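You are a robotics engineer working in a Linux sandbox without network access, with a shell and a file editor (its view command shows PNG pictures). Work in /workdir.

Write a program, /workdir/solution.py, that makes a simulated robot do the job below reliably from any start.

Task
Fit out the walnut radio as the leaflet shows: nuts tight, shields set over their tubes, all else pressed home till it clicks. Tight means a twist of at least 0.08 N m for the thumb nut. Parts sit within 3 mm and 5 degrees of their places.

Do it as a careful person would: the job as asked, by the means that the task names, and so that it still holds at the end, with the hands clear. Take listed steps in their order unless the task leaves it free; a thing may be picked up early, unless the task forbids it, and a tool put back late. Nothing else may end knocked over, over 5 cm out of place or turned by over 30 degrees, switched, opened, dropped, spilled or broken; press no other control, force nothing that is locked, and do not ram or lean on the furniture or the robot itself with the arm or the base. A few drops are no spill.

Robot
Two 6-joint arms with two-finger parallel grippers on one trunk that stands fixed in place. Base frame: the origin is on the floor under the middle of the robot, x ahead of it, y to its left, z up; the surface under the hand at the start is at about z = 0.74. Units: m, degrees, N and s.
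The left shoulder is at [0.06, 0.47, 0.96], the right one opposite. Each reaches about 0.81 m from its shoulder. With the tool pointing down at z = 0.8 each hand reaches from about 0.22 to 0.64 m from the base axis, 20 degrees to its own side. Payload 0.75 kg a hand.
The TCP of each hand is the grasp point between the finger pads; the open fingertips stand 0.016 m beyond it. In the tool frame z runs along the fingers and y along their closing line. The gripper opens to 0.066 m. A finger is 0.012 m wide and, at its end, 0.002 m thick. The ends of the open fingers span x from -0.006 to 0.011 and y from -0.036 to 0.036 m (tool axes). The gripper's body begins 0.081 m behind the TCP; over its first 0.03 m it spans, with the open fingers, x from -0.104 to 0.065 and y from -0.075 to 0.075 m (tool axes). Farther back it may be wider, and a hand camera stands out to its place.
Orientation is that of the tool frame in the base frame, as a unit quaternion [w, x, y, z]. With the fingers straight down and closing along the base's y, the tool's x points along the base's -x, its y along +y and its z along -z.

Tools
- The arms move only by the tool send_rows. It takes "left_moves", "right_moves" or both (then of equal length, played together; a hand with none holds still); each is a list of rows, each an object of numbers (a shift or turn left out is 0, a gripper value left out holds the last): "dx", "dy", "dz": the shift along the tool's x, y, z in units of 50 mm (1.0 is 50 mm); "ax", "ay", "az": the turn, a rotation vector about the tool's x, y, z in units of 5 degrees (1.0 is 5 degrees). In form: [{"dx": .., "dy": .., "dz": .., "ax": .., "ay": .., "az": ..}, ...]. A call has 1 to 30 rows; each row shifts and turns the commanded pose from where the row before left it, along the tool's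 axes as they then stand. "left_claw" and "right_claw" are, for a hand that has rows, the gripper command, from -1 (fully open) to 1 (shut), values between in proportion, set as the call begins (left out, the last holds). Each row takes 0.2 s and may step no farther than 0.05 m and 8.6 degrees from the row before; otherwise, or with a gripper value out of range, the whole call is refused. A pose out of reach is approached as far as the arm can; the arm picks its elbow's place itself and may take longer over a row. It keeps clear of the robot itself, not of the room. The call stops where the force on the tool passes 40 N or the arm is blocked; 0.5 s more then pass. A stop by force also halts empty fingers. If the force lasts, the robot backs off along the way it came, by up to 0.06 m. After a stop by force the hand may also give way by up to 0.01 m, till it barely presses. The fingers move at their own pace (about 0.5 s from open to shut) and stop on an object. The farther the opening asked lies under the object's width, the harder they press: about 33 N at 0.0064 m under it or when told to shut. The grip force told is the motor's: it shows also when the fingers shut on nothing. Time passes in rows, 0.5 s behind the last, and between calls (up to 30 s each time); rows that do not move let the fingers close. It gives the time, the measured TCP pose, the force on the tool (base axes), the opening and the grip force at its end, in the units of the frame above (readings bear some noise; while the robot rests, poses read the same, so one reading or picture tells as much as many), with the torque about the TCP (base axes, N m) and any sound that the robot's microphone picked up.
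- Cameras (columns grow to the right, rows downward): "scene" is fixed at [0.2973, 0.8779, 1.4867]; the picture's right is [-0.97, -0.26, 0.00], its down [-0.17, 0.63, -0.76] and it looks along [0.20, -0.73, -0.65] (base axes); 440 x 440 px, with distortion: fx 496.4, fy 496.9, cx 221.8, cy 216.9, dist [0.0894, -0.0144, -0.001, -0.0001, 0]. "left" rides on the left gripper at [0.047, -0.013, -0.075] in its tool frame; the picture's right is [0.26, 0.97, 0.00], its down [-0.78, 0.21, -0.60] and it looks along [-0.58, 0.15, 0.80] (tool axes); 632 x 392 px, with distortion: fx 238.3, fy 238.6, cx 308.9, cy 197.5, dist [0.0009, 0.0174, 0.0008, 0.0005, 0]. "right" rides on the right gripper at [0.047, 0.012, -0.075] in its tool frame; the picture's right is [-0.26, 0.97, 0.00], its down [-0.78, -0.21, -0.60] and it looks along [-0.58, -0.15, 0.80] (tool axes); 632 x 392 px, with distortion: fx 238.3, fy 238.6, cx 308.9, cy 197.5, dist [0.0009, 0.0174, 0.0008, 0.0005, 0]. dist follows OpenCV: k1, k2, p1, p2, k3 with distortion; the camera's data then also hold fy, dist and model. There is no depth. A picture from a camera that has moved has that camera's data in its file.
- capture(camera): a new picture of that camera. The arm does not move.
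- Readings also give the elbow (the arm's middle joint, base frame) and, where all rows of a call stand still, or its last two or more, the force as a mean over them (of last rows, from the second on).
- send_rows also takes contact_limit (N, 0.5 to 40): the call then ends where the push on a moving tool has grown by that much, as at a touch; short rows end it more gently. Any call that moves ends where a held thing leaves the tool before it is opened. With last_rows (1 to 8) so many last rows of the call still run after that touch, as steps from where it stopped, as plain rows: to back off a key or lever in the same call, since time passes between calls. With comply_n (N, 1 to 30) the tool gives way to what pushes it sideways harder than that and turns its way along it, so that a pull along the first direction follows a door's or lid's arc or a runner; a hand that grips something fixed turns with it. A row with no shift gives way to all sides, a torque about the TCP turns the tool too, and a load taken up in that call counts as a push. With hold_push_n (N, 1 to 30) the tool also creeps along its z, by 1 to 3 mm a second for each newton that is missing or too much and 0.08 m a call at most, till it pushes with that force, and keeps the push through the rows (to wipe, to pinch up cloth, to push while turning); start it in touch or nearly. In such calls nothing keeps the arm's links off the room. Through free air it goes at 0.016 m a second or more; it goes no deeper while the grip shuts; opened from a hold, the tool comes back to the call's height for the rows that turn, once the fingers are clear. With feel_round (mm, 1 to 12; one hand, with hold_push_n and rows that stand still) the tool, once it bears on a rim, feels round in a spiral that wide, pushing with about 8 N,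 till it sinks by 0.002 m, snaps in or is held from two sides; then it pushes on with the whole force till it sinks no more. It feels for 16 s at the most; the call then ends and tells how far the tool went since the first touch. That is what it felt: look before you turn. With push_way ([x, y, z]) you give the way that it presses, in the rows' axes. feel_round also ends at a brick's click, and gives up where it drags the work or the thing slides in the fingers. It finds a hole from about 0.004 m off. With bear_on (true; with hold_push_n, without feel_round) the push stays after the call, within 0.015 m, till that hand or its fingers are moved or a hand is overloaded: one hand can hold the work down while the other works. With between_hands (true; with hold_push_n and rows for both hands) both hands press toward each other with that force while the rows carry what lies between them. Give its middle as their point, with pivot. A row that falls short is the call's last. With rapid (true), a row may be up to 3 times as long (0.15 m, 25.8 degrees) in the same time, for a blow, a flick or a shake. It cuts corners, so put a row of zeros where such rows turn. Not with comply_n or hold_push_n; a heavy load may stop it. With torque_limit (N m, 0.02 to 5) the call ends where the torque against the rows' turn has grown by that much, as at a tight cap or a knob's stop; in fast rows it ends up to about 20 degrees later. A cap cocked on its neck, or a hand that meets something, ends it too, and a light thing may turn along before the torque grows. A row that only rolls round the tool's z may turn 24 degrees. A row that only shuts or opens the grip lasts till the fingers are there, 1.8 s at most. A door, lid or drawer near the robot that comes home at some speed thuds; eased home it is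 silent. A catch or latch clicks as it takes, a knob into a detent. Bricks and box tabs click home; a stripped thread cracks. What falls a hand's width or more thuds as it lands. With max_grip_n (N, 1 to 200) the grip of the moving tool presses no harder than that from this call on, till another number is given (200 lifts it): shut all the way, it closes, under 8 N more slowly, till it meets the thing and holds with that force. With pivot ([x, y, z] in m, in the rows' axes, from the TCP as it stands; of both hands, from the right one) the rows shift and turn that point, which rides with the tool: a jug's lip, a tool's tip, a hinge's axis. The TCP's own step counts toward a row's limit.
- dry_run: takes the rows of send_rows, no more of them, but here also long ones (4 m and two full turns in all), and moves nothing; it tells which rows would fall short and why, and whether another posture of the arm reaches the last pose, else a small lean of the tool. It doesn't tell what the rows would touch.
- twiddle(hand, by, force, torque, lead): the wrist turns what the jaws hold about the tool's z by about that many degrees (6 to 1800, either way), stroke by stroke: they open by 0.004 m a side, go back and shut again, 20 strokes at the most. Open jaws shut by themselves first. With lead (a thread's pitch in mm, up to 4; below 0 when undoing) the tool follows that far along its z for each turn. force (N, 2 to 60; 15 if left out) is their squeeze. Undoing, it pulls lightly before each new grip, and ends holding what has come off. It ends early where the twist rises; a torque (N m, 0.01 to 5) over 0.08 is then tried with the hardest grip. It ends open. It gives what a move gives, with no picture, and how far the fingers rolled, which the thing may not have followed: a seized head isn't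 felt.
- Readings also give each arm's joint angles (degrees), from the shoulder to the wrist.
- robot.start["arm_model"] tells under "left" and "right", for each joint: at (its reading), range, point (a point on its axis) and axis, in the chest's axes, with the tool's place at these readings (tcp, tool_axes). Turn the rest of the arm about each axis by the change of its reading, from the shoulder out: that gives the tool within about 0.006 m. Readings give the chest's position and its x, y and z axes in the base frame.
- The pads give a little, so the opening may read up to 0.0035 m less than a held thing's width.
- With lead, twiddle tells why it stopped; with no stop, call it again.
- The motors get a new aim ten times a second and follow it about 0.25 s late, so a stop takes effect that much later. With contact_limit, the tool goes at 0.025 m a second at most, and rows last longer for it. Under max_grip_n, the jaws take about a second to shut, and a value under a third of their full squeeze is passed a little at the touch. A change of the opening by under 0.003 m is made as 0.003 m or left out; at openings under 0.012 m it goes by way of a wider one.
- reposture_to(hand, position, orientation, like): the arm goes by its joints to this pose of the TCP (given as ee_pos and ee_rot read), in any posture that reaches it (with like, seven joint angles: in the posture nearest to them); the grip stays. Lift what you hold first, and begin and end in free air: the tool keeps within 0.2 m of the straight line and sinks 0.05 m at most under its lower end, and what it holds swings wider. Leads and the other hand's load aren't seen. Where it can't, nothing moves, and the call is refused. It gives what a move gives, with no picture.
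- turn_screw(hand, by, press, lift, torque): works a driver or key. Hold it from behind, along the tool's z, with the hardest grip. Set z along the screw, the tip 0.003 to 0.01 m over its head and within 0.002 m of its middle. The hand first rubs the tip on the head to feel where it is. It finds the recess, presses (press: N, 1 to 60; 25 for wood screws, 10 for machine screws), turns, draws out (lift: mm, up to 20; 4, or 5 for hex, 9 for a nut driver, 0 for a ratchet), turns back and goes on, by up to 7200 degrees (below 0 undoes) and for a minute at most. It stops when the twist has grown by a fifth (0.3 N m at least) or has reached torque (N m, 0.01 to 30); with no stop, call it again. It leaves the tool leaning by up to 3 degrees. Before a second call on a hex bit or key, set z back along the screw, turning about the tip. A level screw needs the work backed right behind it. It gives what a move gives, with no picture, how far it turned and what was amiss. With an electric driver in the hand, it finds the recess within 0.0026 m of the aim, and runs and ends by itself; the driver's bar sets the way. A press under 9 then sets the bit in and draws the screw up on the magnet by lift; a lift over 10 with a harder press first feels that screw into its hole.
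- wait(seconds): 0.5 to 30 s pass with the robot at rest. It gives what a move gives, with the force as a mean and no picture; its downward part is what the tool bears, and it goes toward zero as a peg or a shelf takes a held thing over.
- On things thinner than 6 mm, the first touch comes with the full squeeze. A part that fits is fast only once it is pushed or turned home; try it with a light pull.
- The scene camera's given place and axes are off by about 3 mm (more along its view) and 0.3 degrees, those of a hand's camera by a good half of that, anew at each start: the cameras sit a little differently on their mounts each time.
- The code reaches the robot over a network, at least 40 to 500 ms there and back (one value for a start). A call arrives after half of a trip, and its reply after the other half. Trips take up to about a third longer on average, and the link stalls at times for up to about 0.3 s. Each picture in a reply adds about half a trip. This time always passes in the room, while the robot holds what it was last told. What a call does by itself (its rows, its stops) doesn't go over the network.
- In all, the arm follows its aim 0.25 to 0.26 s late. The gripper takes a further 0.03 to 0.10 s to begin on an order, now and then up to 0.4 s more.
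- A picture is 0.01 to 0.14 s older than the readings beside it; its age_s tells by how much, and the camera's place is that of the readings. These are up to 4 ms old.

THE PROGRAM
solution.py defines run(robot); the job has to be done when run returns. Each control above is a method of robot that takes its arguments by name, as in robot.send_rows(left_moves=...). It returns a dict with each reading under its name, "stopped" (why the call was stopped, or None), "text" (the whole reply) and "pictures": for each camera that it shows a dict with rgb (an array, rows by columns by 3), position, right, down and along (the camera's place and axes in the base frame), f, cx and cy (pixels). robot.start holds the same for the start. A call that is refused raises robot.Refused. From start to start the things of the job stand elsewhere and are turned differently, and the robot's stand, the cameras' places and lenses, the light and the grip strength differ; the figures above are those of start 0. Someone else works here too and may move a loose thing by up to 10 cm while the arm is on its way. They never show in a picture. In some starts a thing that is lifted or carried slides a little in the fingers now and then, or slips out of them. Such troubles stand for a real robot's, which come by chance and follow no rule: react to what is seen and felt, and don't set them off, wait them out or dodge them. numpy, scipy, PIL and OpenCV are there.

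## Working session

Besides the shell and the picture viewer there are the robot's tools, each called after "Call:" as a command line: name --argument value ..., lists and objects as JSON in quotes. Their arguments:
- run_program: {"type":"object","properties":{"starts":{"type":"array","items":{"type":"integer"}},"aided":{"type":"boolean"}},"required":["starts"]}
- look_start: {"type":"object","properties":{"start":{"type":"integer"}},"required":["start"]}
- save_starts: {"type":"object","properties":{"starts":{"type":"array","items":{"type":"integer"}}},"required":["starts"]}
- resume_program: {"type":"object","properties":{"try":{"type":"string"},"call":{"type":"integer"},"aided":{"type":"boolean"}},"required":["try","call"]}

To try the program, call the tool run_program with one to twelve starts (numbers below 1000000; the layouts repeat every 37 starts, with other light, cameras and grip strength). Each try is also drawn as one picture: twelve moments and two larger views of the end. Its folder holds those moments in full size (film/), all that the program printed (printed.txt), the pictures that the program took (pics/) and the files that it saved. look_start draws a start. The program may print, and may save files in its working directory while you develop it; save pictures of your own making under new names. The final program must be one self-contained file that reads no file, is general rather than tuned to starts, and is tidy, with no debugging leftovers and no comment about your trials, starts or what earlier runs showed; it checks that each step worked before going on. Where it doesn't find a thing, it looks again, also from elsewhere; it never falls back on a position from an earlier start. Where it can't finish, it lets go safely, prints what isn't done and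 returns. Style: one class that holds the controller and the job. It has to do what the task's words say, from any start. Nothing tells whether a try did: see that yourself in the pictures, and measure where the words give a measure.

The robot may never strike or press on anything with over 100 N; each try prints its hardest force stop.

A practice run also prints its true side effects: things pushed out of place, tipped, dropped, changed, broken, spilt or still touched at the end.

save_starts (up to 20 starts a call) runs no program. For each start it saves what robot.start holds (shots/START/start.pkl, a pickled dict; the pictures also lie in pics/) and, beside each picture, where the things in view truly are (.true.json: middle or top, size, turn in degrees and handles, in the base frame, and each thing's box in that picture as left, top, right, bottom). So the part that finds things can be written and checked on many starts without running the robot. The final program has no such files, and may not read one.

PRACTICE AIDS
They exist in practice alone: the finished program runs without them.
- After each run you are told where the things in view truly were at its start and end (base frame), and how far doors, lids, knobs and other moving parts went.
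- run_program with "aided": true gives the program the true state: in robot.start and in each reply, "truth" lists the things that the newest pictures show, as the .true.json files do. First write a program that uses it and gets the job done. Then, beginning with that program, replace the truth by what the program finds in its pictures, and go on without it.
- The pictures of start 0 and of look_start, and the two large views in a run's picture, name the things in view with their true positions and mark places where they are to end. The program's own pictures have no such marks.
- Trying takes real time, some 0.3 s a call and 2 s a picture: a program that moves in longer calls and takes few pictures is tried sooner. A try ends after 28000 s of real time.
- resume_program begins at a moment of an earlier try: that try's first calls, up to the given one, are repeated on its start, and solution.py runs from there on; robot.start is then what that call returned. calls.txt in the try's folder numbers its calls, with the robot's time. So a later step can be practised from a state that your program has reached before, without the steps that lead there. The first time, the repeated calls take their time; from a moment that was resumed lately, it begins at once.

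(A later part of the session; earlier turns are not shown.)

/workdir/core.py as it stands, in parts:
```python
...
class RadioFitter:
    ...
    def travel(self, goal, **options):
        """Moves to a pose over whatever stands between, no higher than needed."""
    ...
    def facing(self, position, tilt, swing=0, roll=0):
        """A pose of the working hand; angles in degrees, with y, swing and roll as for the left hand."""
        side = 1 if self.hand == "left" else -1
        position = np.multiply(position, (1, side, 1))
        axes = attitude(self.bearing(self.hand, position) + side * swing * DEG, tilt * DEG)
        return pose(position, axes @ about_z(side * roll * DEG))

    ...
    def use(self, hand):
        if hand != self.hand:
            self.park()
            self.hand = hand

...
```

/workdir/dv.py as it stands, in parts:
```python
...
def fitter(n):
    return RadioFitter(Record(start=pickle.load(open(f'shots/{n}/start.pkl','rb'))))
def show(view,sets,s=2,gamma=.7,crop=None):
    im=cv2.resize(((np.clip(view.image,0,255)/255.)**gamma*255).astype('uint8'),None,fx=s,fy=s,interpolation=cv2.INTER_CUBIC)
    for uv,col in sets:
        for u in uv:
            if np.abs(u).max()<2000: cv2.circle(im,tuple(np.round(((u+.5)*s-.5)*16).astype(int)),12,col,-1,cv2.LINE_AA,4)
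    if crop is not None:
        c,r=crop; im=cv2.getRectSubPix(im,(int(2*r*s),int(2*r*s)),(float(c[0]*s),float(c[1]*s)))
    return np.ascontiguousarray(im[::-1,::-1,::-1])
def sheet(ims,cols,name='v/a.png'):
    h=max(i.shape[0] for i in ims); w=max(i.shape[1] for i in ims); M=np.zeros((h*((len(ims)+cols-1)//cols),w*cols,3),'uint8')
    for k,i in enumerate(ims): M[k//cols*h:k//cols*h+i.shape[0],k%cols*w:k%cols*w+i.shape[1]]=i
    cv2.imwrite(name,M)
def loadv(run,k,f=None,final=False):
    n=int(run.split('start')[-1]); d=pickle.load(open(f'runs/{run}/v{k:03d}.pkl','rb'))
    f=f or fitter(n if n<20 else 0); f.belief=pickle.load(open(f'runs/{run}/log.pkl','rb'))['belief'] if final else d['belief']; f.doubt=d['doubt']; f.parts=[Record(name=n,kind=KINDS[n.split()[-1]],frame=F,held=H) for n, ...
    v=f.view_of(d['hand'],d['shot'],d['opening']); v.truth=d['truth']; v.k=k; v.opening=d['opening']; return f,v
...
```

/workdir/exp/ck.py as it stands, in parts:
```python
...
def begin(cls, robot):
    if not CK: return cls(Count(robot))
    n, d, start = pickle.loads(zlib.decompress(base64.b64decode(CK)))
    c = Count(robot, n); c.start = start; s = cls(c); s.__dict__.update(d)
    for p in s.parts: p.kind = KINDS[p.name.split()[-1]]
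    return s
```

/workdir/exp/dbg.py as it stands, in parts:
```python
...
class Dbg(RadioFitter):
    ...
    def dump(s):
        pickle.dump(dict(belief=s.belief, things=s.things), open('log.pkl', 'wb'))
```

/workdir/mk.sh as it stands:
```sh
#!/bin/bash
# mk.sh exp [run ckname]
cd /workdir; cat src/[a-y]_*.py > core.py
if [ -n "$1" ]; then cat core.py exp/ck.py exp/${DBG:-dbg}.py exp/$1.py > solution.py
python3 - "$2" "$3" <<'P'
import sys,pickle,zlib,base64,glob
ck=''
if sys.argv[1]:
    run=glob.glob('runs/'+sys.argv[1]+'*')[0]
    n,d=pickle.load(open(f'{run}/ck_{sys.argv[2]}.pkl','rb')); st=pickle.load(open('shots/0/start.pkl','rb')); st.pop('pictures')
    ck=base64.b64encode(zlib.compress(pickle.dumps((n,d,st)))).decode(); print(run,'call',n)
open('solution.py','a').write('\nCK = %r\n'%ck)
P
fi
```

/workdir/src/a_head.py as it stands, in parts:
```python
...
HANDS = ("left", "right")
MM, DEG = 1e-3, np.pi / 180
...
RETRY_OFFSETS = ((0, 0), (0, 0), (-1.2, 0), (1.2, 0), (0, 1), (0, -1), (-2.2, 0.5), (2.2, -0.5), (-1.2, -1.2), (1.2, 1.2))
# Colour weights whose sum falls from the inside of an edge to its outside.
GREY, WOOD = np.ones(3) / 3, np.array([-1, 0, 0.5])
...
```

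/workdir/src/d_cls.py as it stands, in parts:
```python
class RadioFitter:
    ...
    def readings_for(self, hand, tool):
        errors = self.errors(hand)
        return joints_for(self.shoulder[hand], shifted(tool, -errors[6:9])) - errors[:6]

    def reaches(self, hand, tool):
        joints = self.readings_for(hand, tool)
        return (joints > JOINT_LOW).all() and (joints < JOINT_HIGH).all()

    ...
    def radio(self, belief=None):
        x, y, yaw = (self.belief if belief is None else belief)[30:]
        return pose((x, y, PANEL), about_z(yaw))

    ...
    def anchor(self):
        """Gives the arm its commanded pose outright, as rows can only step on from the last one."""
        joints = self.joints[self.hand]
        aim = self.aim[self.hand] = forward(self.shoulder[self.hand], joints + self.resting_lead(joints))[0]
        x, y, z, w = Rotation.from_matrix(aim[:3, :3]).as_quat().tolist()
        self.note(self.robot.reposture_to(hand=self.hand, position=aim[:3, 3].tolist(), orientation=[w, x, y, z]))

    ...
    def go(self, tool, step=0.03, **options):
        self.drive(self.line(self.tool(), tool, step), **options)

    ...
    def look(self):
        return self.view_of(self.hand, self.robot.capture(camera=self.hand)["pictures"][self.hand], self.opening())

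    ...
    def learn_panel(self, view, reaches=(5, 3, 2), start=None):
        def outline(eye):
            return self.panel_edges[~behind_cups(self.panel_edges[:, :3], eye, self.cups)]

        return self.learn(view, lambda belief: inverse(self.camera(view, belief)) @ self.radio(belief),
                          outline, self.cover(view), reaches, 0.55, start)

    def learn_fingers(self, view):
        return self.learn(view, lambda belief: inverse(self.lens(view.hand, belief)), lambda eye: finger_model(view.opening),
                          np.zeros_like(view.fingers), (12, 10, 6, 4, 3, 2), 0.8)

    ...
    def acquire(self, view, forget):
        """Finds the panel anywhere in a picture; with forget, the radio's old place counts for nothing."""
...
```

```bash
cd /workdir; for f in exp/e7.py exp/e8.py exp/e9.py exp/e10.py exp/e11.py exp/e12.py; do echo "#### $f"; cat $f; done; cat dv.py crop.py full.py; ls runs shots shots/0
```

```text
#### exp/e7.py
def run(robot):
    s = begin(Ex, robot); L = []; rng = np.random.default_rng(0)
    for h in HANDS: s.anchor(h); s.park(h)
    band = np.array([.17, .6, .3, .15, .2, .1]) * DEG
    for h, m in (('left', 1), ('right', -1)):
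        hi = np.array([.17, -.3, -.3, .15, .1, .1]) * DEG
        for k in range(12):
            var = k % 3
            while True:
                T = s.at(h, (rng.uniform(.42, .64), m * rng.uniform(.0, .3), rng.uniform(.90, .94)), rng.uniform(10, 40), rng.uniform(-15, 15))
                if s.reaches(h, shifted(T, (0, 0, -.04))) and s.readings_for(h, T)[4] > 25 * DEG: break
            s.go(h, shifted(T, (0, 0, .05)), straight=False)
            for it in range(6):
                G = shifted(T, (0, 0, .015)) if it == 0 else T; g = s.readings_for(h, G); q = s.joints[h]
                wind = np.array([.25, .5, .25, .3, .3, .2]) * DEG
                side = np.ones(6)
                if var == 2 and it > 1:
                    side = np.sign(g - q); cs = [g + hi - band * (1 - side)] * 3
                else:
                    cs = [g - wind + hi - 2 * band] * 3 + [g + hi - wind * u for u in (1, .6, .3, 0, 0, 0)]
                if var != 1: cs += [g + hi - band] * 2
                s.command(h, [s.tool_at(h, c) for c in cs])
                q1 = s.joints[h]; hi = hi + np.clip(g - q1, -DEG, DEG) * np.array([.6, .7, .7, .15, .25, .15]) * (side > 0)
                L.append(dict(h=h, k=k, var=var, it=it, g=g, q=q1, q0=q, hi=hi, c=cs[-1], e=(s.tool(h) - G)[:3, 3] @ about_z(g[0]) * 1e3))
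            p = s.tool(h)[:3, 3]; s.note(robot.wait(seconds=3)); L[-1]['drift'] = (s.tool(h)[:3, 3] - p) @ about_z(g[0]) * 1e3
        s.park(h)
    pickle.dump(L, open('sys.pkl', 'wb'))
    for var in range(3):
        for it in range(6):
            E = np.array([l['e'] for l in L if l['var'] == var and l['it'] == it]); print(var, it, E.mean(0), E.std(0))
        E = np.array([l['drift'] for l in L if l['var'] == var and 'drift' in l]); print('drift', E.mean(0), E.std(0))
#### exp/e8.py
def press_test(s, part, grip_forces=(8, 14, 20, 26)):
    n = len(s.sounds); q = s.readings_for(s.hand, shifted(s.tool(), -1.5 * MM * UP))
    for f in grip_forces:
        s.follow([q], push=f)
        if 'snap' in s.sounds[n:]: break
    s.let_go(); s.measure_standing(part, .004); s.p('on panel', (inverse(s.radio()) @ part.frame)[:3, 3] * 1e3)
    if 'snap' in s.sounds[n:]: return
    z, w = part.kind.press; top = carry(s.radio(), (*s.at, z)); tip = np.array([5, 0, 16]) * MM
    T = pose(top - s.axes @ tip, s.axes); s.grip(w); s.settle(shifted(T, 5 * MM * UP), tip, MM, 2 * MM); q = s.readings_for(s.hand, T)
    for f in (3, 8, 14, 20, 26, 32, 37):
        st = s.follow([q], push=f); s.p(' top', f, (s.tool() - T)[:3, 3] * 1e3, s.ft())
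        if st or 'snap' in s.sounds[n:]: break
    s.follow([s.joints[s.hand]]); s.go(shifted(T, .025 * UP), .008); s.grip(.05); s.measure_standing(part, .004); s.p('on panel', (inverse(s.radio()) @ part.frame)[:3, 3] * 1e3)
def run(robot):
    s = begin(Dbg, robot); s.setup(); s.true_parts([('driver', (.6006, -.179, .74), 0), ('horn', (.717, -.2116, .746), -88.3)]); checkpoint(s, 'setup')
    for name, at in (('tube', TUBE_SOCKETS[2]), ('green coil', COIL_CUPS['green']), ('dial', DIAL_SHAFTS[1]), ('knob', KNOB_SHAFTS[1]), ('driver', DRIVER_CUP)):
        try: press_test(s, s.bring(name, at))
        except RuntimeError as e:
            s.p('FAIL', e)
            if s.load: s.let_go()
        checkpoint(s, name.split()[-1])
    s.bring('nut', STUDS[1]); checkpoint(s, 'nut')
    s.dump()
#### exp/e9.py
def nut_truth(s):
    s.look()
    for x in s.latest:
        if 'nut' in x['name'] and x['centre'][2] > .79: return x['yaw'], x['foot_top_z'][0]
def run(robot):
    s = begin(Dbg, robot); at = s.at
    z = 17.5 * MM
    def T_at(swing, tilt, z): return s.holding(s.hand, carry(s.radio(), (*at, z)), tilt, swing * DEG)
    def way(a, b, tilt, z0, z1): 
        n = int(abs(b - a) / 8) + 2
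        return [s.readings_for(s.hand, T_at(w, tilt, h)) for w, h in zip(np.linspace(a, b, n)[1:], np.linspace(z0, z1, n)[1:])]
    def rep(tag, *a): s.p(tag, (carry(inverse(s.radio()) @ s.tool(), PAD) - (*at, 0)) * 1e3, s.ft(), *a)
    tilt = 15 * DEG; a = 50
    for k in range(18):
        s.drive(way(-a, 70, tilt, z, z), pause=2, **s.jaws(.028)); a = 70; t0 = s.state['right_wrist_torque'][2]
        st = s.follow(way(a, -a, tilt, z, z), push=2, pause=5, max_grip_n=18 if k < 15 else 200, **s.jaws(0)); rep('turn %s' % st, t0, nut_truth(s))
        z = max(z - .3 * MM, 15.5 * MM)
        if k == 5: checkpoint(s, 'near')
#### exp/e10.py
def yaw_of(F): return np.arctan2(F[1, 0], F[0, 0])
def run(robot):
    s = begin(Dbg, robot)
    horn = s.parts[-1]
    s.bring('horn', DRIVER_CUP); checkpoint(s, 'in'); s.look()
    s.let_go(); s.measure_standing(horn, .004); s.p('on panel', (inverse(s.radio()) @ horn.frame)[:3, 3] * 1e3); checkpoint(s, 'set')
    for k in range(5):
        left = (np.pi - yaw_of(inverse(s.radio()) @ horn.frame) + 1) % (2 * np.pi) - 1
        t = time.process_time(); tilt, a, b = s.plan_stroke(horn, left); s.p('STROKE', left / DEG, tilt / DEG, a / DEG, b / DEG, time.process_time() - t)
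        point = carry(horn.frame, horn.kind.grip * UP)
        s.grasp(horn, s.holding(s.hand, point, tilt, a)[:3, :3]); point = carry(s.tool(), PAD)
        s.follow(s.arc(point, tilt, a, b), push=1.5)
        if abs(b - a - left) < 1e-3:
            checkpoint(s, 'turned'); s.measure_load(s.look()); s.p('press', s.press()); s.let_go(); s.measure_standing(horn, .004); break
        s.let_go(); s.measure_standing(horn, .004); s.p('on panel', (inverse(s.radio()) @ horn.frame)[:3, 3] * 1e3)
    s.travel(s.facing((.36, .25, 1.0), 30, 0)); s.measure_standing(horn, .004); s.p('on panel', (inverse(s.radio()) @ horn.frame)[:3, 3] * 1e3); checkpoint(s, 'done')
#### exp/e11.py
def trial(s, name, at, offsets):
    at = s.at = np.array(at) * MM; loose = [p for p in s.parts if p.name == name and p.frame[2, 3] < .78]
    plan = s.plan_carry(HANDS, loose, carry(s.radio(), (*at, loose[0].kind.home))); s.use(plan.hand); s.take(plan.part, plan.take[:3, :3]); axes = plan.put[:3, :3]; kind = s.load.kind
    s.travel(s.over_place(axes, at, kind.entry + 0.03))
    for height in (0.014, 0.006):
        view = s.look(); s.measure_load(view); s.learn_panel(view, (8, 5, 3, 2)); s.go(s.over_place(axes, at, kind.entry + height), 0.006)
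    checkpoint(s, 'over')
    for o in offsets:
        view = s.look(); s.measure_load(view, swing=24); s.learn_panel(view); aside = at + np.array(o) * MM; s.p('OFFSET', o)
        s.p('RESULT', o, s.lower(axes, at, o))
        s.go(s.over_place(axes, at, kind.entry + 5 * MM), 4 * MM)
def run(robot):
    s = begin(Dbg, robot)
    trial(s, 'knob', KNOB_SHAFTS[1], [(0,0),(0,0),(-1.5,0),(0,1.5),(0,-1.5),(1.5,0),(0,0),(0,0)])
#### exp/e12.py
def run(robot):
    s = begin(Dbg, robot)
    s.grip(.04); s.go(shifted(s.tool(), .04 * UP), .008)
    seat = dict(nut=(*STUDS[1], 7.8), knob=(*KNOB_SHAFTS[1], 2), driver=(*DRIVER_CUP, 0), dial=(*DIAL_SHAFTS[1], 1), coil=(*COIL_CUPS['green'], 0), tube=(*TUBE_SOCKETS[2], 0))
    P = {}
    for p in s.parts:
        k = p.name.split()[-1]
        if p.frame[2, 3] > .78 or (k == 'nut' and k not in P): p.frame = s.radio() @ pose(np.array(seat[k]) * MM); P[k] = p
    s.p(list(P))
    for k, p in P.items():
        if k == 'knob':
            s.grasp(p, s.holding(s.hand, p.frame[:3, 3], 7 * DEG, 0)[:3, :3]); s.at = np.array(KNOB_SHAFTS[1]) * MM; s.press(); s.look(); s.let_go(); p.frame = s.radio() @ pose(np.array((*KNOB_SHAFTS[1], 1)) * MM)
        n = 0
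        for tilt, swing, up in ((8, 0, 4), (8, 0, 25), (20, -30, 4), (20, -30, 25), (25, 30, 4), (25, 30, 25), (35, 0, 4), (35, 0, 25), (42, 20, 15), (42, -20, 15)):
            T = s.holding(s.hand, carry(p.frame, (p.kind.grip + up * MM) * UP), tilt * DEG, swing * DEG)
            if n < 8 and s.strain(s.hand, T, p.kind.width + .02, [.03 * UP]) < 6:
                n += 1; s.travel(shifted(T, .03 * UP), **s.jaws(min(.066, p.kind.width + .02))); s.go(T, .008); v = s.look(); r = s.learn_panel(v); s.p('VIEW', k, v.n)
    s.dump()
from core import *
import pickle,glob,json,time
np.set_printoptions(precision=4,suppress=True,linewidth=200)
def fitter(n):
    return RadioFitter(Record(start=pickle.load(open(f'shots/{n}/start.pkl','rb'))))
def show(view,sets,s=2,gamma=.7,crop=None):
    im=cv2.resize(((np.clip(view.image,0,255)/255.)**gamma*255).astype('uint8'),None,fx=s,fy=s,interpolation=cv2.INTER_CUBIC)
    for uv,col in sets:
        for u in uv:
            if np.abs(u).max()<2000: cv2.circle(im,tuple(np.round(((u+.5)*s-.5)*16).astype(int)),12,col,-1,cv2.LINE_AA,4)
    if crop is not None:
        c,r=crop; im=cv2.getRectSubPix(im,(int(2*r*s),int(2*r*s)),(float(c[0]*s),float(c[1]*s)))
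    return np.ascontiguousarray(im[::-1,::-1,::-1])
def sheet(ims,cols,name='v/a.png'):
    h=max(i.shape[0] for i in ims); w=max(i.shape[1] for i in ims); M=np.zeros((h*((len(ims)+cols-1)//cols),w*cols,3),'uint8')
    for k,i in enumerate(ims): M[k//cols*h:k//cols*h+i.shape[0],k%cols*w:k%cols*w+i.shape[1]]=i
    cv2.imwrite(name,M)
def loadv(run,k,f=None,final=False):
    n=int(run.split('start')[-1]); d=pickle.load(open(f'runs/{run}/v{k:03d}.pkl','rb'))
    f=f or fitter(n if n<20 else 0); f.belief=pickle.load(open(f'runs/{run}/log.pkl','rb'))['belief'] if final else d['belief']; f.doubt=d['doubt']; f.parts=[Record(name=n,kind=KINDS[n.split()[-1]],frame=F,held=H) for n,F,H in d.get('ps',[])]; f.load=next((p for p in f.parts if p.held is not None),None); f.hand=d['hand']
    v=f.view_of(d['hand'],d['shot'],d['opening']); v.truth=d['truth']; v.k=k; v.opening=d['opening']; return f,v
def ortho(f,v,z,x=(.25,.85),y=(-.55,.65),res=.001):
    X,Y=np.meshgrid(np.arange(x[1],x[0],-res),np.arange(y[1],y[0],-res),indexing='ij')
    P=carry(inverse(f.camera(v)),np.stack([X,Y,0*X+z],-1)); im=sample(v.image,pixels(v,P)); im[~in_sight(v,P,v.fingers)]*=.3
    im=np.ascontiguousarray(np.clip(im,0,255).astype('uint8')[...,::-1])
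    for a in np.arange(np.ceil(x[0]*10)/10,x[1],.1): r=int((x[1]-a)/res); cv2.line(im,(0,r),(9999,r),(255,200,0),1); cv2.putText(im,'%.1f'%a,(2,r-2),0,.4,(255,255,0))
    for a in np.arange(np.ceil(y[0]*10)/10,y[1],.1): r=int((y[1]-a)/res); cv2.line(im,(r,0),(r,9999),(255,200,0),1); cv2.putText(im,'%.1f'%a,(r+2,12),0,.4,(255,255,0))
    return im
def plot(series,name='v/a.png',W=640,H=400,cols=3):
    ims=[]
    for title,sets in series:
        im=np.full((H,W,3),255,'uint8'); A=np.vstack([np.c_[s[0],s[1]] for s in sets]); lo,hi=A.min(0),A.max(0)+1e-9
        tr=lambda P:np.round(np.c_[45+(P[:,0]-lo[0])/(hi[0]-lo[0])*(W-55),H-25-(P[:,1]-lo[1])/(hi[1]-lo[1])*(H-45)]).astype(int)
        for k in range(6):
            v=lo+(hi-lo)*k/5; p=tr(v[None])[0]; cv2.line(im,(p[0],20),(p[0],H-25),(220,)*3); cv2.line(im,(45,p[1]),(W-10,p[1]),(220,)*3)
            cv2.putText(im,'%.3g'%v[0],(p[0]-15,H-8),0,.4,(0,0,0)); cv2.putText(im,'%.3g'%v[1],(2,p[1]+4),0,.4,(0,0,0))
        for s,c in zip(sets,[(200,0,0),(0,0,200),(0,150,0),(0,150,200),(150,0,150),(0,0,0)]*3):
            P=tr(np.c_[s[0],s[1]])
            if len(s)>2: cv2.polylines(im,[P.astype('int32')],False,c,1,cv2.LINE_AA)
            for p in P: cv2.circle(im,tuple(map(int,p)),2,c,-1)
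        cv2.putText(im,title,(50,14),0,.5,(0,0,0)); ims.append(im)
    sheet(ims,cols,name)
from dv import *
import sys,glob
def crops(run,ks,r=70,s=2.5,cols=4,name=None):
    run=glob.glob('runs/'+run+'*')[0][5:]; ims=[]
    for k in ks:
        f,v=loadv(run,k); C=inverse(f.camera(v)); sets=[]
        try: g,_=loadv(run,k+1)
        except: g=f
        c=pixels(v,carry(inverse(f.lens(v.hand)),np.array([.0025,0,.02])))
        if f.load is not None:
            p=g.load if g.load is not None else f.load; F=inverse(f.lens(v.hand))@p.held
        else:
            p=min([p for p in g.parts if name in (None,p.name)],key=lambda p:np.linalg.norm(p.frame[:3,3]-f.tool_at(v.hand,v.joints)[:3,3])); F=C@p.frame
        c=pixels(v,carry(F,p.kind.shape.middle)); E=outline_of(p.kind.shape,inverse(F)[:3,3]); H=carry(F,E[:,:3]); sets.append((pixels(v,H[in_sight(v,H,v.fingers)]),(0,255,0)))
        im=show(v,sets,s,gamma=.6,crop=(c,r)); cv2.putText(im,str(k),(3,14),0,.5,(255,255,0)); ims.append(im)
    sheet(ims,cols)
if __name__=='__main__': crops(sys.argv[1],eval(sys.argv[2]),*[eval(a) for a in sys.argv[3:]])
from dv import *
import sys
def full(run,ks,s=1.2,cols=2,name=None):
    run=glob.glob('runs/'+run+'*')[0][5:]; ims=[]
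    for k in ks:
        f,v=loadv(run,k); C=inverse(f.camera(v)); sets=[]
        try: g,_=loadv(run,k+1)
        except: g=f
        for p in g.parts:
            if name and p.name not in name: continue
            if p is g.load and f.load is None: p=[q for q in f.parts if q.name==p.name][0]
            F=inverse(f.lens(v.hand))@p.held if p.held is not None else C@p.frame
            E=outline_of(p.kind.shape,inverse(F)[:3,3]); H=carry(F,E[:,:3]); sets.append((pixels(v,H[in_sight(v,H,v.fingers)]),(0,255,0)))
        H=carry(C@f.radio(),f.panel_edges[::2,:3]); sets.append((pixels(v,H[in_sight(v,H,v.fingers)]),(255,255,0)))
        im=show(v,sets,s,gamma=.6); cv2.putText(im,str(k),(3,14),0,.5,(255,255,0)); ims.append(im)
    sheet(ims,cols)
if __name__=='__main__': full(sys.argv[1],eval(sys.argv[2]),*[eval(a) for a in sys.argv[3:]])
runs:
002_start1
003_start0
004_start0
005_start1
006_start2
006_start3
007_start3
008_start1
009_start1
010_start1
011_start1
011_start2
012_start1
013_start1
014_start1
014_start5
015_start1
016_start1
017_start1
018_start1
019_start1
020_start1
021_start1
022_start1
023_start1
024_start1
025_start1

shots:
0
1
10
11
12
13
14
15
16
17
18
19
2
3
4
5
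6
7
8
9

shots/0:
pics
start.pkl
```

View /workdir/start0/pics/000_scene.png

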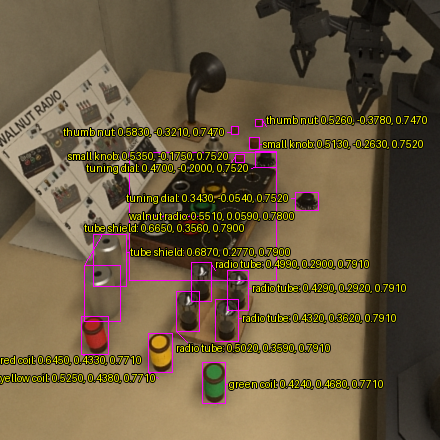

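```bash
cd /workdir; cp -r src old/src3
cat > src/e_find.py <<'E'

    # ------------------------------------------------------------ getting to know the bench

    def calibrate(self):
        """Finds the radio, and learns the working arm's errors from several looks at it and at the fingers."""
        known = self.belief[30:].any()
        for position in RADIO_SPOTS:
            self.travel(self.facing(position, 0, 25))
            if self.acquire(self.look(), not known).good:
                break
        else:
            raise RuntimeError("the radio isn't to be seen")
        middle = self.radio()[:3, 3] * (1, 1 if self.hand == "left" else -1, 1)
        for offset, *angles in PANEL_SPOTS:
            tool = self.facing(middle + offset, *angles)
            if self.reaches(self.hand, tool):
                self.travel(tool)
                self.learn_panel(self.look(), (10, 8, 5, 3, 2))
        self.travel(self.facing((0.40, 0.55, 0.97), 0))
        self.learn_fingers(self.look())

    def scan(self, spots):
        views = []
        for position, *angles in spots:
            self.travel(self.facing(position, *angles))
            views.append(self.look())
        return views
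E
python3 - <<'E'
p='/workdir/src/a_head.py'; t=open(p).read()
t=t.replace("# Colour weights whose","""# Poses to look from, as for the left hand: place, tilt, swing and roll. Those for the panel count from its middle.
RADIO_SPOTS = ((0.40, 0.14, 1.02), (0.34, 0.05, 1.04), (0.45, 0.25, 1.02))
PANEL_SPOTS = (((-0.02, 0.03, 0.16), 25, 0), ((-0.04, 0, 0.15), 20, 45), ((0, 0.1, 0.15), 10, -25),
               ((-0.08, 0.06, 0.11), 20, 10), ((-0.05, 0.05, 0.18), 25, 10, 30))
TABLE_SPOTS = (((0.36, 0.42, 0.97), -5, 5), ((0.54, 0.44, 0.97), -5, 0), ((0.52, 0.22, 0.97), 0, 30), ((0.33, 0.16, 0.97), -5, 45))
# Colour weights whose""")
open(p,'w').write(t)
E
cat > exp/e13.py <<'E'
def run(robot):
    s = begin(Dbg, robot); s.p = lambda *a: None
    for h in HANDS[::-1]: s.hand = h; s.anchor()
    for h in HANDS[::-1]: s.hand = h; s.go(s.facing((.33, .45, 1.05), 10))
    ks = []
    for h in HANDS:
        s.use(h); s.calibrate(); ks += [v.n for v in s.scan(TABLE_SPOTS)]
    print(ks); s.dump()
E
./mk.sh e13; python3 - <<'E'
from dv import *
f=fitter(0)
for p,*a in TABLE_SPOTS:
    T=f.facing(p,*a); print(f.reaches('left',T), f.readings_for('left',T)/DEG)
E
```

```text
True [ -9.1916  -4.4064 112.764   -0.4232  76.6258  -4.6135]
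True [-3.5763 29.3262 65.0569 -0.     90.6168 -0.    ]
True [-28.5231  35.6342  54.1498   0.      90.2159 -30.    ]
True [-47.2778  14.0862  88.8457  -3.4743  80.7262 -42.663 ]
```

Call:
run_program --starts '[0,2,3,4,6,7,9,12]' --aided true

```text
start 0: the program ran to its end; ended at 94 s after 41 calls; force stops 0; side effects: none; picture: runs/026_start0/film.png
truly, at the start (base frame, m): walnut radio middle [0.551, 0.059, 0.78], turned -96.0 degrees; tube shield middle [0.687, 0.277, 0.79], turned -84.0 degrees; tube shield middle [0.665, 0.356, 0.79], turned -66.0 degrees; thumb nut middle [0.583, -0.321, 0.747], turned -116.0 degrees; thumb nut middle [0.526, -0.378, 0.747], turned -107.0 degrees; radio tube middle [0.432, 0.362, 0.791], turned -92.0 degrees; radio tube middle [0.502, 0.359, 0.791], turned -92.0 degrees; radio tube middle [0.429, 0.292, 0.791], turned -92.0 degrees; radio tube middle [0.499, 0.29, 0.791], turned -92.0 degrees; red coil middle [0.645, 0.433, 0.771], turned -85.0 degrees; green coil middle [0.424, 0.468, 0.771], turned -64.0 degrees; yellow coil middle [0.525, 0.438, 0.771], turned -63.0 degrees; tuning dial middle [0.343, -0.054, 0.752], turned -70.0 degrees; tuning dial middle [0.47, -0.2, 0.752], turned -94.0 degrees; small knob middle [0.535, -0.175, 0.752], turned -89.0 degrees; small knob middle [0.513, -0.263, 0.752], turned -75.0 degrees
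truly, at the end (base frame, m): walnut radio middle [0.551, 0.059, 0.78], turned -96.0 degrees; tube shield middle [0.687, 0.277, 0.79], turned -84.0 degrees; tube shield middle [0.665, 0.356, 0.79], turned -66.0 degrees; thumb nut middle [0.583, -0.321, 0.747], turned -116.0 degrees; thumb nut middle [0.526, -0.378, 0.747], turned -107.0 degrees; radio tube middle [0.432, 0.362, 0.791], turned -92.0 degrees; radio tube middle [0.502, 0.359, 0.791], turned -92.0 degrees; radio tube middle [0.429, 0.292, 0.791], turned -92.0 degrees; radio tube middle [0.499, 0.29, 0.791], turned -92.0 degrees; red coil middle [0.645, 0.433, 0.771], turned -85.0 degrees; green coil middle [0.424, 0.468, 0.771], turned -64.0 degrees; yellow coil middle [0.525, 0.438, 0.771], turned -63.0 degrees; tuning dial middle [0.343, -0.054, 0.752], turned -70.0 degrees; tuning dial middle [0.47, -0.2, 0.752], turned -94.0 degrees; small knob middle [0.535, -0.175, 0.752], turned -89.0 degrees; small knob middle [0.513, -0.263, 0.752], turned -75.0 degrees
[8, 9, 10, 11, 15, 16, 17, 18]

start 2: the program ran to its end; ended at 109 s after 47 calls; force stops 0; side effects: none; picture: runs/026_start2/film.png
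truly, at the start (base frame, m): walnut radio middle [0.484, 0.036, 0.78], turned -93.0 degrees; tube shield middle [0.614, 0.275, 0.79], turned -104.0 degrees; tube shield middle [0.648, 0.365, 0.79], turned -70.0 degrees; thumb nut middle [0.596, -0.306, 0.747], turned -92.0 degrees; thumb nut middle [0.485, -0.332, 0.747], turned -95.0 degrees; radio tube middle [0.386, 0.358, 0.791], turned -103.0 degrees; radio tube middle [0.455, 0.342, 0.791], turned -103.0 degrees; radio tube middle [0.37, 0.29, 0.791], turned -103.0 degrees; radio tube middle [0.439, 0.274, 0.791], turned -103.0 degrees; red coil middle [0.563, 0.485, 0.771], turned -73.0 degrees; green coil middle [0.452, 0.478, 0.771], turned -58.0 degrees; yellow coil middle [0.545, 0.371, 0.771], turned -121.0 degrees; tuning dial middle [0.378, -0.195, 0.752], turned -76.0 degrees; tuning dial middle [0.385, -0.299, 0.752], turned -87.0 degrees; small knob middle [0.645, -0.081, 0.752], turned -84.0 degrees; small knob middle [0.467, -0.253, 0.752], turned -59.0 degrees
truly, at the end (base frame, m): walnut radio middle [0.484, 0.036, 0.78], turned -93.0 degrees; tube shield middle [0.614, 0.275, 0.79], turned -104.0 degrees; tube shield middle [0.648, 0.365, 0.79], turned -70.0 degrees; thumb nut middle [0.596, -0.306, 0.747], turned -92.0 degrees; thumb nut middle [0.485, -0.332, 0.747], turned -95.0 degrees; radio tube middle [0.386, 0.358, 0.791], turned -103.0 degrees; radio tube middle [0.455, 0.342, 0.791], turned -103.0 degrees; radio tube middle [0.37, 0.29, 0.791], turned -103.0 degrees; radio tube middle [0.439, 0.274, 0.791], turned -103.0 degrees; red coil middle [0.563, 0.485, 0.771], turned -73.0 degrees; green coil middle [0.452, 0.478, 0.771], turned -58.0 degrees; yellow coil middle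 [0.545, 0.371, 0.771], turned -121.0 degrees; tuning dial middle [0.378, -0.195, 0.752], turned -76.0 degrees; tuning dial middle [0.385, -0.299, 0.752], turned -87.0 degrees; small knob middle [0.645, -0.081, 0.752], turned -84.0 degrees; small knob middle [0.467, -0.253, 0.752], turned -59.0 degrees
[8, 9, 10, 11, 18, 19, 20, 21]

start 3: the program ran to its end; ended at 97 s after 37 calls; force stops 0; side effects: none; picture: runs/026_start3/film.png
truly, at the start (base frame, m): walnut radio middle [0.565, 0.041, 0.78], turned -90.0 degrees; tube shield middle [0.557, 0.289, 0.79], turned -114.0 degrees; tube shield middle [0.632, 0.397, 0.79], turned -53.0 degrees; thumb nut middle [0.514, -0.289, 0.747], turned -106.0 degrees; thumb nut middle [0.415, -0.377, 0.747], turned -63.0 degrees; radio tube middle [0.381, 0.321, 0.791], turned -87.0 degrees; radio tube middle [0.451, 0.324, 0.791], turned -87.0 degrees; radio tube middle [0.384, 0.251, 0.791], turned -87.0 degrees; radio tube middle [0.454, 0.254, 0.791], turned -87.0 degrees; red coil middle [0.731, 0.392, 0.771], turned -59.0 degrees; green coil middle [0.413, 0.401, 0.771], turned -68.0 degrees; yellow coil middle [0.53, 0.413, 0.771], turned -82.0 degrees; tuning dial middle [0.391, -0.161, 0.752], turned -52.0 degrees; tuning dial middle [0.368, -0.26, 0.752], turned -67.0 degrees; small knob middle [0.467, -0.204, 0.752], turned -68.0 degrees; small knob middle [0.538, -0.168, 0.752], turned -83.0 degrees
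truly, at the end (base frame, m): walnut radio middle [0.565, 0.041, 0.78], turned -90.0 degrees; tube shield middle [0.557, 0.289, 0.79], turned -114.0 degrees; tube shield middle [0.632, 0.397, 0.79], turned -53.0 degrees; thumb nut middle [0.514, -0.289, 0.747], turned -106.0 degrees; thumb nut middle [0.415, -0.377, 0.747], turned -63.0 degrees; radio tube middle [0.381, 0.321, 0.791], turned -87.0 degrees; radio tube middle [0.451, 0.324, 0.791], turned -87.0 degrees; radio tube middle [0.384, 0.251, 0.791], turned -87.0 degrees; radio tube middle [0.454, 0.254, 0.791], turned -87.0 degrees; red coil middle [0.731, 0.392, 0.771], turned -59.0 degrees; green coil middle [0.413, 0.401, 0.771], turned -68.0 degrees; yellow coil middle [0.53, 0.413, 0.771], turned -82.0 degrees; tuning dial middle [0.391, -0.161, 0.752], turned -52.0 degrees; tuning dial middle [0.368, -0.26, 0.752], turned -67.0 degrees; small knob middle [0.467, -0.204, 0.752], turned -68.0 degrees; small knob middle [0.538, -0.168, 0.752], turned -83.0 degrees
[6, 7, 8, 9, 13, 14, 15, 16]

start 4: the program ran to its end; ended at 110 s after 45 calls; force stops 0; side effects: none; picture: runs/026_start4/film.png
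truly, at the start (base frame, m): walnut radio middle [0.501, 0.055, 0.78], turned -85.0 degrees; tube shield middle [0.59, 0.272, 0.79], turned -95.0 degrees; tube shield middle [0.659, 0.381, 0.79], turned -61.0 degrees; thumb nut middle [0.575, -0.273, 0.747], turned -97.0 degrees; thumb nut middle [0.409, -0.361, 0.747], turned -77.0 degrees; radio tube middle [0.38, 0.359, 0.791], turned -88.0 degrees; radio tube middle [0.45, 0.362, 0.791], turned -88.0 degrees; radio tube middle [0.383, 0.289, 0.791], turned -88.0 degrees; radio tube middle [0.453, 0.292, 0.791], turned -88.0 degrees; red coil middle [0.603, 0.489, 0.771], turned -84.0 degrees; green coil middle [0.425, 0.44, 0.771], turned -72.0 degrees; yellow coil middle [0.521, 0.341, 0.771], turned -83.0 degrees; tuning dial middle [0.374, -0.191, 0.752], turned -113.0 degrees; tuning dial middle [0.463, -0.289, 0.752], turned -104.0 degrees; small knob middle [0.468, -0.205, 0.752], turned -119.0 degrees; small knob middle [0.55, -0.176, 0.752], turned -75.0 degrees
truly, at the end (base frame, m): walnut radio middle [0.501, 0.055, 0.78], turned -85.0 degrees; tube shield middle [0.59, 0.272, 0.79], turned -95.0 degrees; tube shield middle [0.659, 0.381, 0.79], turned -61.0 degrees; thumb nut middle [0.575, -0.273, 0.747], turned -97.0 degrees; thumb nut middle [0.409, -0.361, 0.747], turned -77.0 degrees; radio tube middle [0.38, 0.359, 0.791], turned -88.0 degrees; radio tube middle [0.45, 0.362, 0.791], turned -88.0 degrees; radio tube middle [0.383, 0.289, 0.791], turned -88.0 degrees; radio tube middle [0.453, 0.292, 0.791], turned -88.0 degrees; red coil middle [0.603, 0.489, 0.771], turned -84.0 degrees; green coil middle [0.425, 0.44, 0.771], turned -72.0 degrees; yellow coil middle [0.521, 0.341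, 0.771], turned -83.0 degrees; tuning dial middle [0.374, -0.191, 0.752], turned -113.0 degrees; tuning dial middle [0.463, -0.289, 0.752], turned -104.0 degrees; small knob middle [0.468, -0.205, 0.752], turned -119.0 degrees; small knob middle [0.55, -0.176, 0.752], turned -75.0 degrees
[8, 9, 10, 11, 17, 18, 19, 20]

start 6: the program ran to its end; ended at 99 s after 43 calls; force stops 0; side effects: none; picture: runs/026_start6/film.png
truly, at the start (base frame, m): walnut radio middle [0.512, 0.057, 0.78], turned -90.0 degrees; tube shield middle [0.592, 0.262, 0.79], turned -89.0 degrees; tube shield middle [0.636, 0.368, 0.79], turned -129.0 degrees; thumb nut middle [0.592, -0.241, 0.747], turned -100.0 degrees; thumb nut middle [0.503, -0.374, 0.747], turned -92.0 degrees; radio tube middle [0.409, 0.337, 0.791], turned -73.0 degrees; radio tube middle [0.476, 0.358, 0.791], turned -73.0 degrees; radio tube middle [0.43, 0.271, 0.791], turned -73.0 degrees; radio tube middle [0.497, 0.291, 0.791], turned -73.0 degrees; red coil middle [0.703, 0.445, 0.771], turned -56.0 degrees; green coil middle [0.436, 0.446, 0.771], turned -86.0 degrees; yellow coil middle [0.526, 0.478, 0.771], turned -119.0 degrees; tuning dial middle [0.362, -0.179, 0.752], turned -58.0 degrees; tuning dial middle [0.37, -0.299, 0.752], turned -122.0 degrees; small knob middle [0.431, -0.192, 0.752], turned -92.0 degrees; small knob middle [0.502, -0.249, 0.752], turned -109.0 degrees
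truly, at the end (base frame, m): walnut radio middle [0.512, 0.057, 0.78], turned -90.0 degrees; tube shield middle [0.592, 0.262, 0.79], turned -89.0 degrees; tube shield middle [0.636, 0.368, 0.79], turned -129.0 degrees; thumb nut middle [0.592, -0.241, 0.747], turned -100.0 degrees; radio tube middle [0.409, 0.337, 0.791], turned -73.0 degrees; radio tube middle [0.476, 0.358, 0.791], turned -73.0 degrees; radio tube middle [0.43, 0.271, 0.791], turned -73.0 degrees; radio tube middle [0.497, 0.291, 0.791], turned -73.0 degrees; red coil middle [0.703, 0.445, 0.771], turned -56.0 degrees; green coil middle [0.436, 0.446, 0.771], turned -86.0 degrees; yellow coil middle [0.526, 0.478, 0.771], turned -119.0 degrees; tuning dial middle [0.362, -0.179, 0.752], turned -58.0 degrees; tuning dial middle [0.37, -0.299, 0.752], turned -122.0 degrees; small knob middle [0.431, -0.192, 0.752], turned -92.0 degrees; small knob middle [0.502, -0.249, 0.752], turned -109.0 degrees; horn driver middle [0.655, -0.198, 0.763], turned -102.0 degrees
[8, 9, 10, 11, 16, 17, 18, 19]

start 7: the program ran to its end; ended at 107 s after 47 calls; force stops 0; side effects: none; picture: runs/026_start7/film.png
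truly, at the start (base frame, m): walnut radio middle [0.478, 0.035, 0.78], turned -89.0 degrees; tube shield middle [0.597, 0.257, 0.79], turned -66.0 degrees; tube shield middle [0.625, 0.396, 0.79], turned -68.0 degrees; thumb nut middle [0.578, -0.33, 0.747], turned -109.0 degrees; thumb nut middle [0.503, -0.332, 0.747], turned -96.0 degrees; radio tube middle [0.431, 0.362, 0.791], turned -86.0 degrees; radio tube middle [0.501, 0.367, 0.791], turned -86.0 degrees; radio tube middle [0.436, 0.292, 0.791], turned -86.0 degrees; radio tube middle [0.506, 0.297, 0.791], turned -86.0 degrees; red coil middle [0.737, 0.36, 0.771], turned -119.0 degrees; green coil middle [0.356, 0.39, 0.771], turned -114.0 degrees; yellow coil middle [0.483, 0.463, 0.771], turned -78.0 degrees; tuning dial middle [0.402, -0.191, 0.752], turned -109.0 degrees; tuning dial middle [0.365, -0.283, 0.752], turned -108.0 degrees; small knob middle [0.633, -0.07, 0.752], turned -88.0 degrees; small knob middle [0.569, -0.165, 0.752], turned -70.0 degrees
truly, at the end (base frame, m): walnut radio middle [0.478, 0.035, 0.78], turned -89.0 degrees; tube shield middle [0.597, 0.257, 0.79], turned -66.0 degrees; tube shield middle [0.625, 0.396, 0.79], turned -68.0 degrees; thumb nut middle [0.578, -0.33, 0.747], turned -109.0 degrees; thumb nut middle [0.503, -0.332, 0.747], turned -96.0 degrees; radio tube middle [0.431, 0.362, 0.791], turned -86.0 degrees; radio tube middle [0.501, 0.367, 0.791], turned -86.0 degrees; radio tube middle [0.436, 0.292, 0.791], turned -86.0 degrees; radio tube middle [0.506, 0.297, 0.791], turned -86.0 degrees; red coil middle [0.737, 0.36, 0.771], turned -119.0 degrees; green coil middle [0.356, 0.39, 0.771], turned -114.0 degrees; yellow coil middle [0.483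, 0.463, 0.771], turned -78.0 degrees; tuning dial middle [0.402, -0.191, 0.752], turned -109.0 degrees; tuning dial middle [0.365, -0.283, 0.752], turned -108.0 degrees; small knob middle [0.633, -0.07, 0.752], turned -88.0 degrees; small knob middle [0.569, -0.165, 0.752], turned -70.0 degrees
[8, 9, 10, 11, 18, 19, 20, 21]

start 9: the program ran to its end; ended at 95 s after 45 calls; force stops 0; side effects: none; picture: runs/026_start9/film.png
truly, at the start (base frame, m): walnut radio middle [0.5, 0.057, 0.78], turned -98.0 degrees; tube shield middle [0.562, 0.276, 0.79], turned -96.0 degrees; tube shield middle [0.622, 0.397, 0.79], turned -99.0 degrees; thumb nut middle [0.559, -0.282, 0.747], turned -59.0 degrees; radio tube middle [0.422, 0.376, 0.791], turned -99.0 degrees; radio tube middle [0.492, 0.365, 0.791], turned -99.0 degrees; radio tube middle [0.412, 0.306, 0.791], turned -99.0 degrees; radio tube middle [0.481, 0.296, 0.791], turned -99.0 degrees; red coil middle [0.634, 0.464, 0.771], turned -105.0 degrees; green coil middle [0.372, 0.467, 0.771], turned -120.0 degrees; yellow coil middle [0.484, 0.475, 0.771], turned -103.0 degrees; tuning dial middle [0.369, -0.18, 0.752], turned -97.0 degrees; tuning dial middle [0.492, -0.284, 0.752], turned -82.0 degrees; small knob middle [0.491, -0.158, 0.752], turned -87.0 degrees; small knob middle [0.515, -0.209, 0.752], turned -74.0 degrees; horn driver middle [0.613, -0.174, 0.763], turned -78.0 degrees
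truly, at the end (base frame, m): walnut radio middle [0.5, 0.057, 0.78], turned -98.0 degrees; tube shield middle [0.562, 0.276, 0.79], turned -96.0 degrees; tube shield middle [0.622, 0.397, 0.79], turned -99.0 degrees; thumb nut middle [0.559, -0.282, 0.747], turned -59.0 degrees; thumb nut middle [0.423, -0.352, 0.747], turned -61.0 degrees; radio tube middle [0.422, 0.376, 0.791], turned -99.0 degrees; radio tube middle [0.492, 0.365, 0.791], turned -99.0 degrees; radio tube middle [0.412, 0.306, 0.791], turned -99.0 degrees; radio tube middle [0.481, 0.296, 0.791], turned -99.0 degrees; red coil middle [0.634, 0.464, 0.771], turned -105.0 degrees; green coil middle [0.372, 0.467, 0.771], turned -120.0 degrees; yellow coil middle [0.484, 0.475, 0.771], turned -103.0 degrees; tuning dial middle [0.369, -0.18, 0.752], turned -97.0 degrees; tuning dial middle [0.492, -0.284, 0.752], turned -82.0 degrees; small knob middle [0.491, -0.158, 0.752], turned -87.0 degrees; small knob middle [0.515, -0.209, 0.752], turned -74.0 degrees
[8, 9, 10, 11, 17, 18, 19, 20]

start 12: the program ran to its end; ended at 106 s after 43 calls; force stops 0; side effects: none; picture: runs/026_start12/film.png
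truly, at the start (base frame, m): walnut radio middle [0.551, 0.052, 0.78], turned -84.0 degrees; tube shield middle [0.661, 0.273, 0.79], turned -92.0 degrees; tube shield middle [0.532, 0.344, 0.79], turned -81.0 degrees; thumb nut middle [0.613, -0.279, 0.747], turned -74.0 degrees; thumb nut middle [0.577, -0.377, 0.747], turned -105.0 degrees; radio tube middle [0.38, 0.351, 0.791], turned -82.0 degrees; radio tube middle [0.45, 0.361, 0.791], turned -82.0 degrees; radio tube middle [0.39, 0.282, 0.791], turned -82.0 degrees; radio tube middle [0.459, 0.291, 0.791], turned -82.0 degrees; red coil middle [0.629, 0.44, 0.771], turned -109.0 degrees; green coil middle [0.415, 0.459, 0.771], turned -62.0 degrees; yellow coil middle [0.507, 0.461, 0.771], turned -124.0 degrees; tuning dial middle [0.462, -0.191, 0.752], turned -102.0 degrees; tuning dial middle [0.486, -0.285, 0.752], turned -93.0 degrees; small knob middle [0.541, -0.167, 0.752], turned -60.0 degrees; small knob middle [0.546, -0.258, 0.752], turned -118.0 degrees
truly, at the end (base frame, m): walnut radio middle [0.551, 0.052, 0.78], turned -84.0 degrees; tube shield middle [0.661, 0.273, 0.79], turned -92.0 degrees; tube shield middle [0.532, 0.344, 0.79], turned -81.0 degrees; thumb nut middle [0.613, -0.279, 0.747], turned -74.0 degrees; thumb nut middle [0.577, -0.377, 0.747], turned -105.0 degrees; radio tube middle [0.38, 0.351, 0.791], turned -82.0 degrees; radio tube middle [0.45, 0.361, 0.791], turned -82.0 degrees; radio tube middle [0.39, 0.282, 0.791], turned -82.0 degrees; radio tube middle [0.459, 0.291, 0.791], turned -82.0 degrees; red coil middle [0.629, 0.44, 0.771], turned -109.0 degrees; green coil middle [0.415, 0.459, 0.771], turned -62.0 degrees; yellow coil middle [0.507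, 0.461, 0.771], turned -124.0 degrees; tuning dial middle [0.462, -0.191, 0.752], turned -102.0 degrees; tuning dial middle [0.486, -0.285, 0.752], turned -93.0 degrees; small knob middle [0.541, -0.167, 0.752], turned -60.0 degrees; small knob middle [0.546, -0.258, 0.752], turned -118.0 degrees
[8, 9, 10, 11, 16, 17, 18, 19]
```

```bash
cd /workdir; cat > sv.py <<'E'
from dv import *
import re
def load(n):
    run='026_start%d'%n; ks=eval(open(f'runs/{run}/printed.txt').read().strip().split('\n')[-1])
    f=fitter(n); V=[loadv(run,k,f,final=True)[1] for k in ks]
    things=pickle.load(open(f'runs/{run}/log.pkl','rb'))['things']
    return f,V,list(things.values())
NS=[0,2,3,4,6,7,9,12]
if __name__=='__main__':
    f,V,T=load(7); sheet([show(v,[],1,gamma=.8) for v in V],3)
E
python3 sv.py
```

```text
(no output)
```

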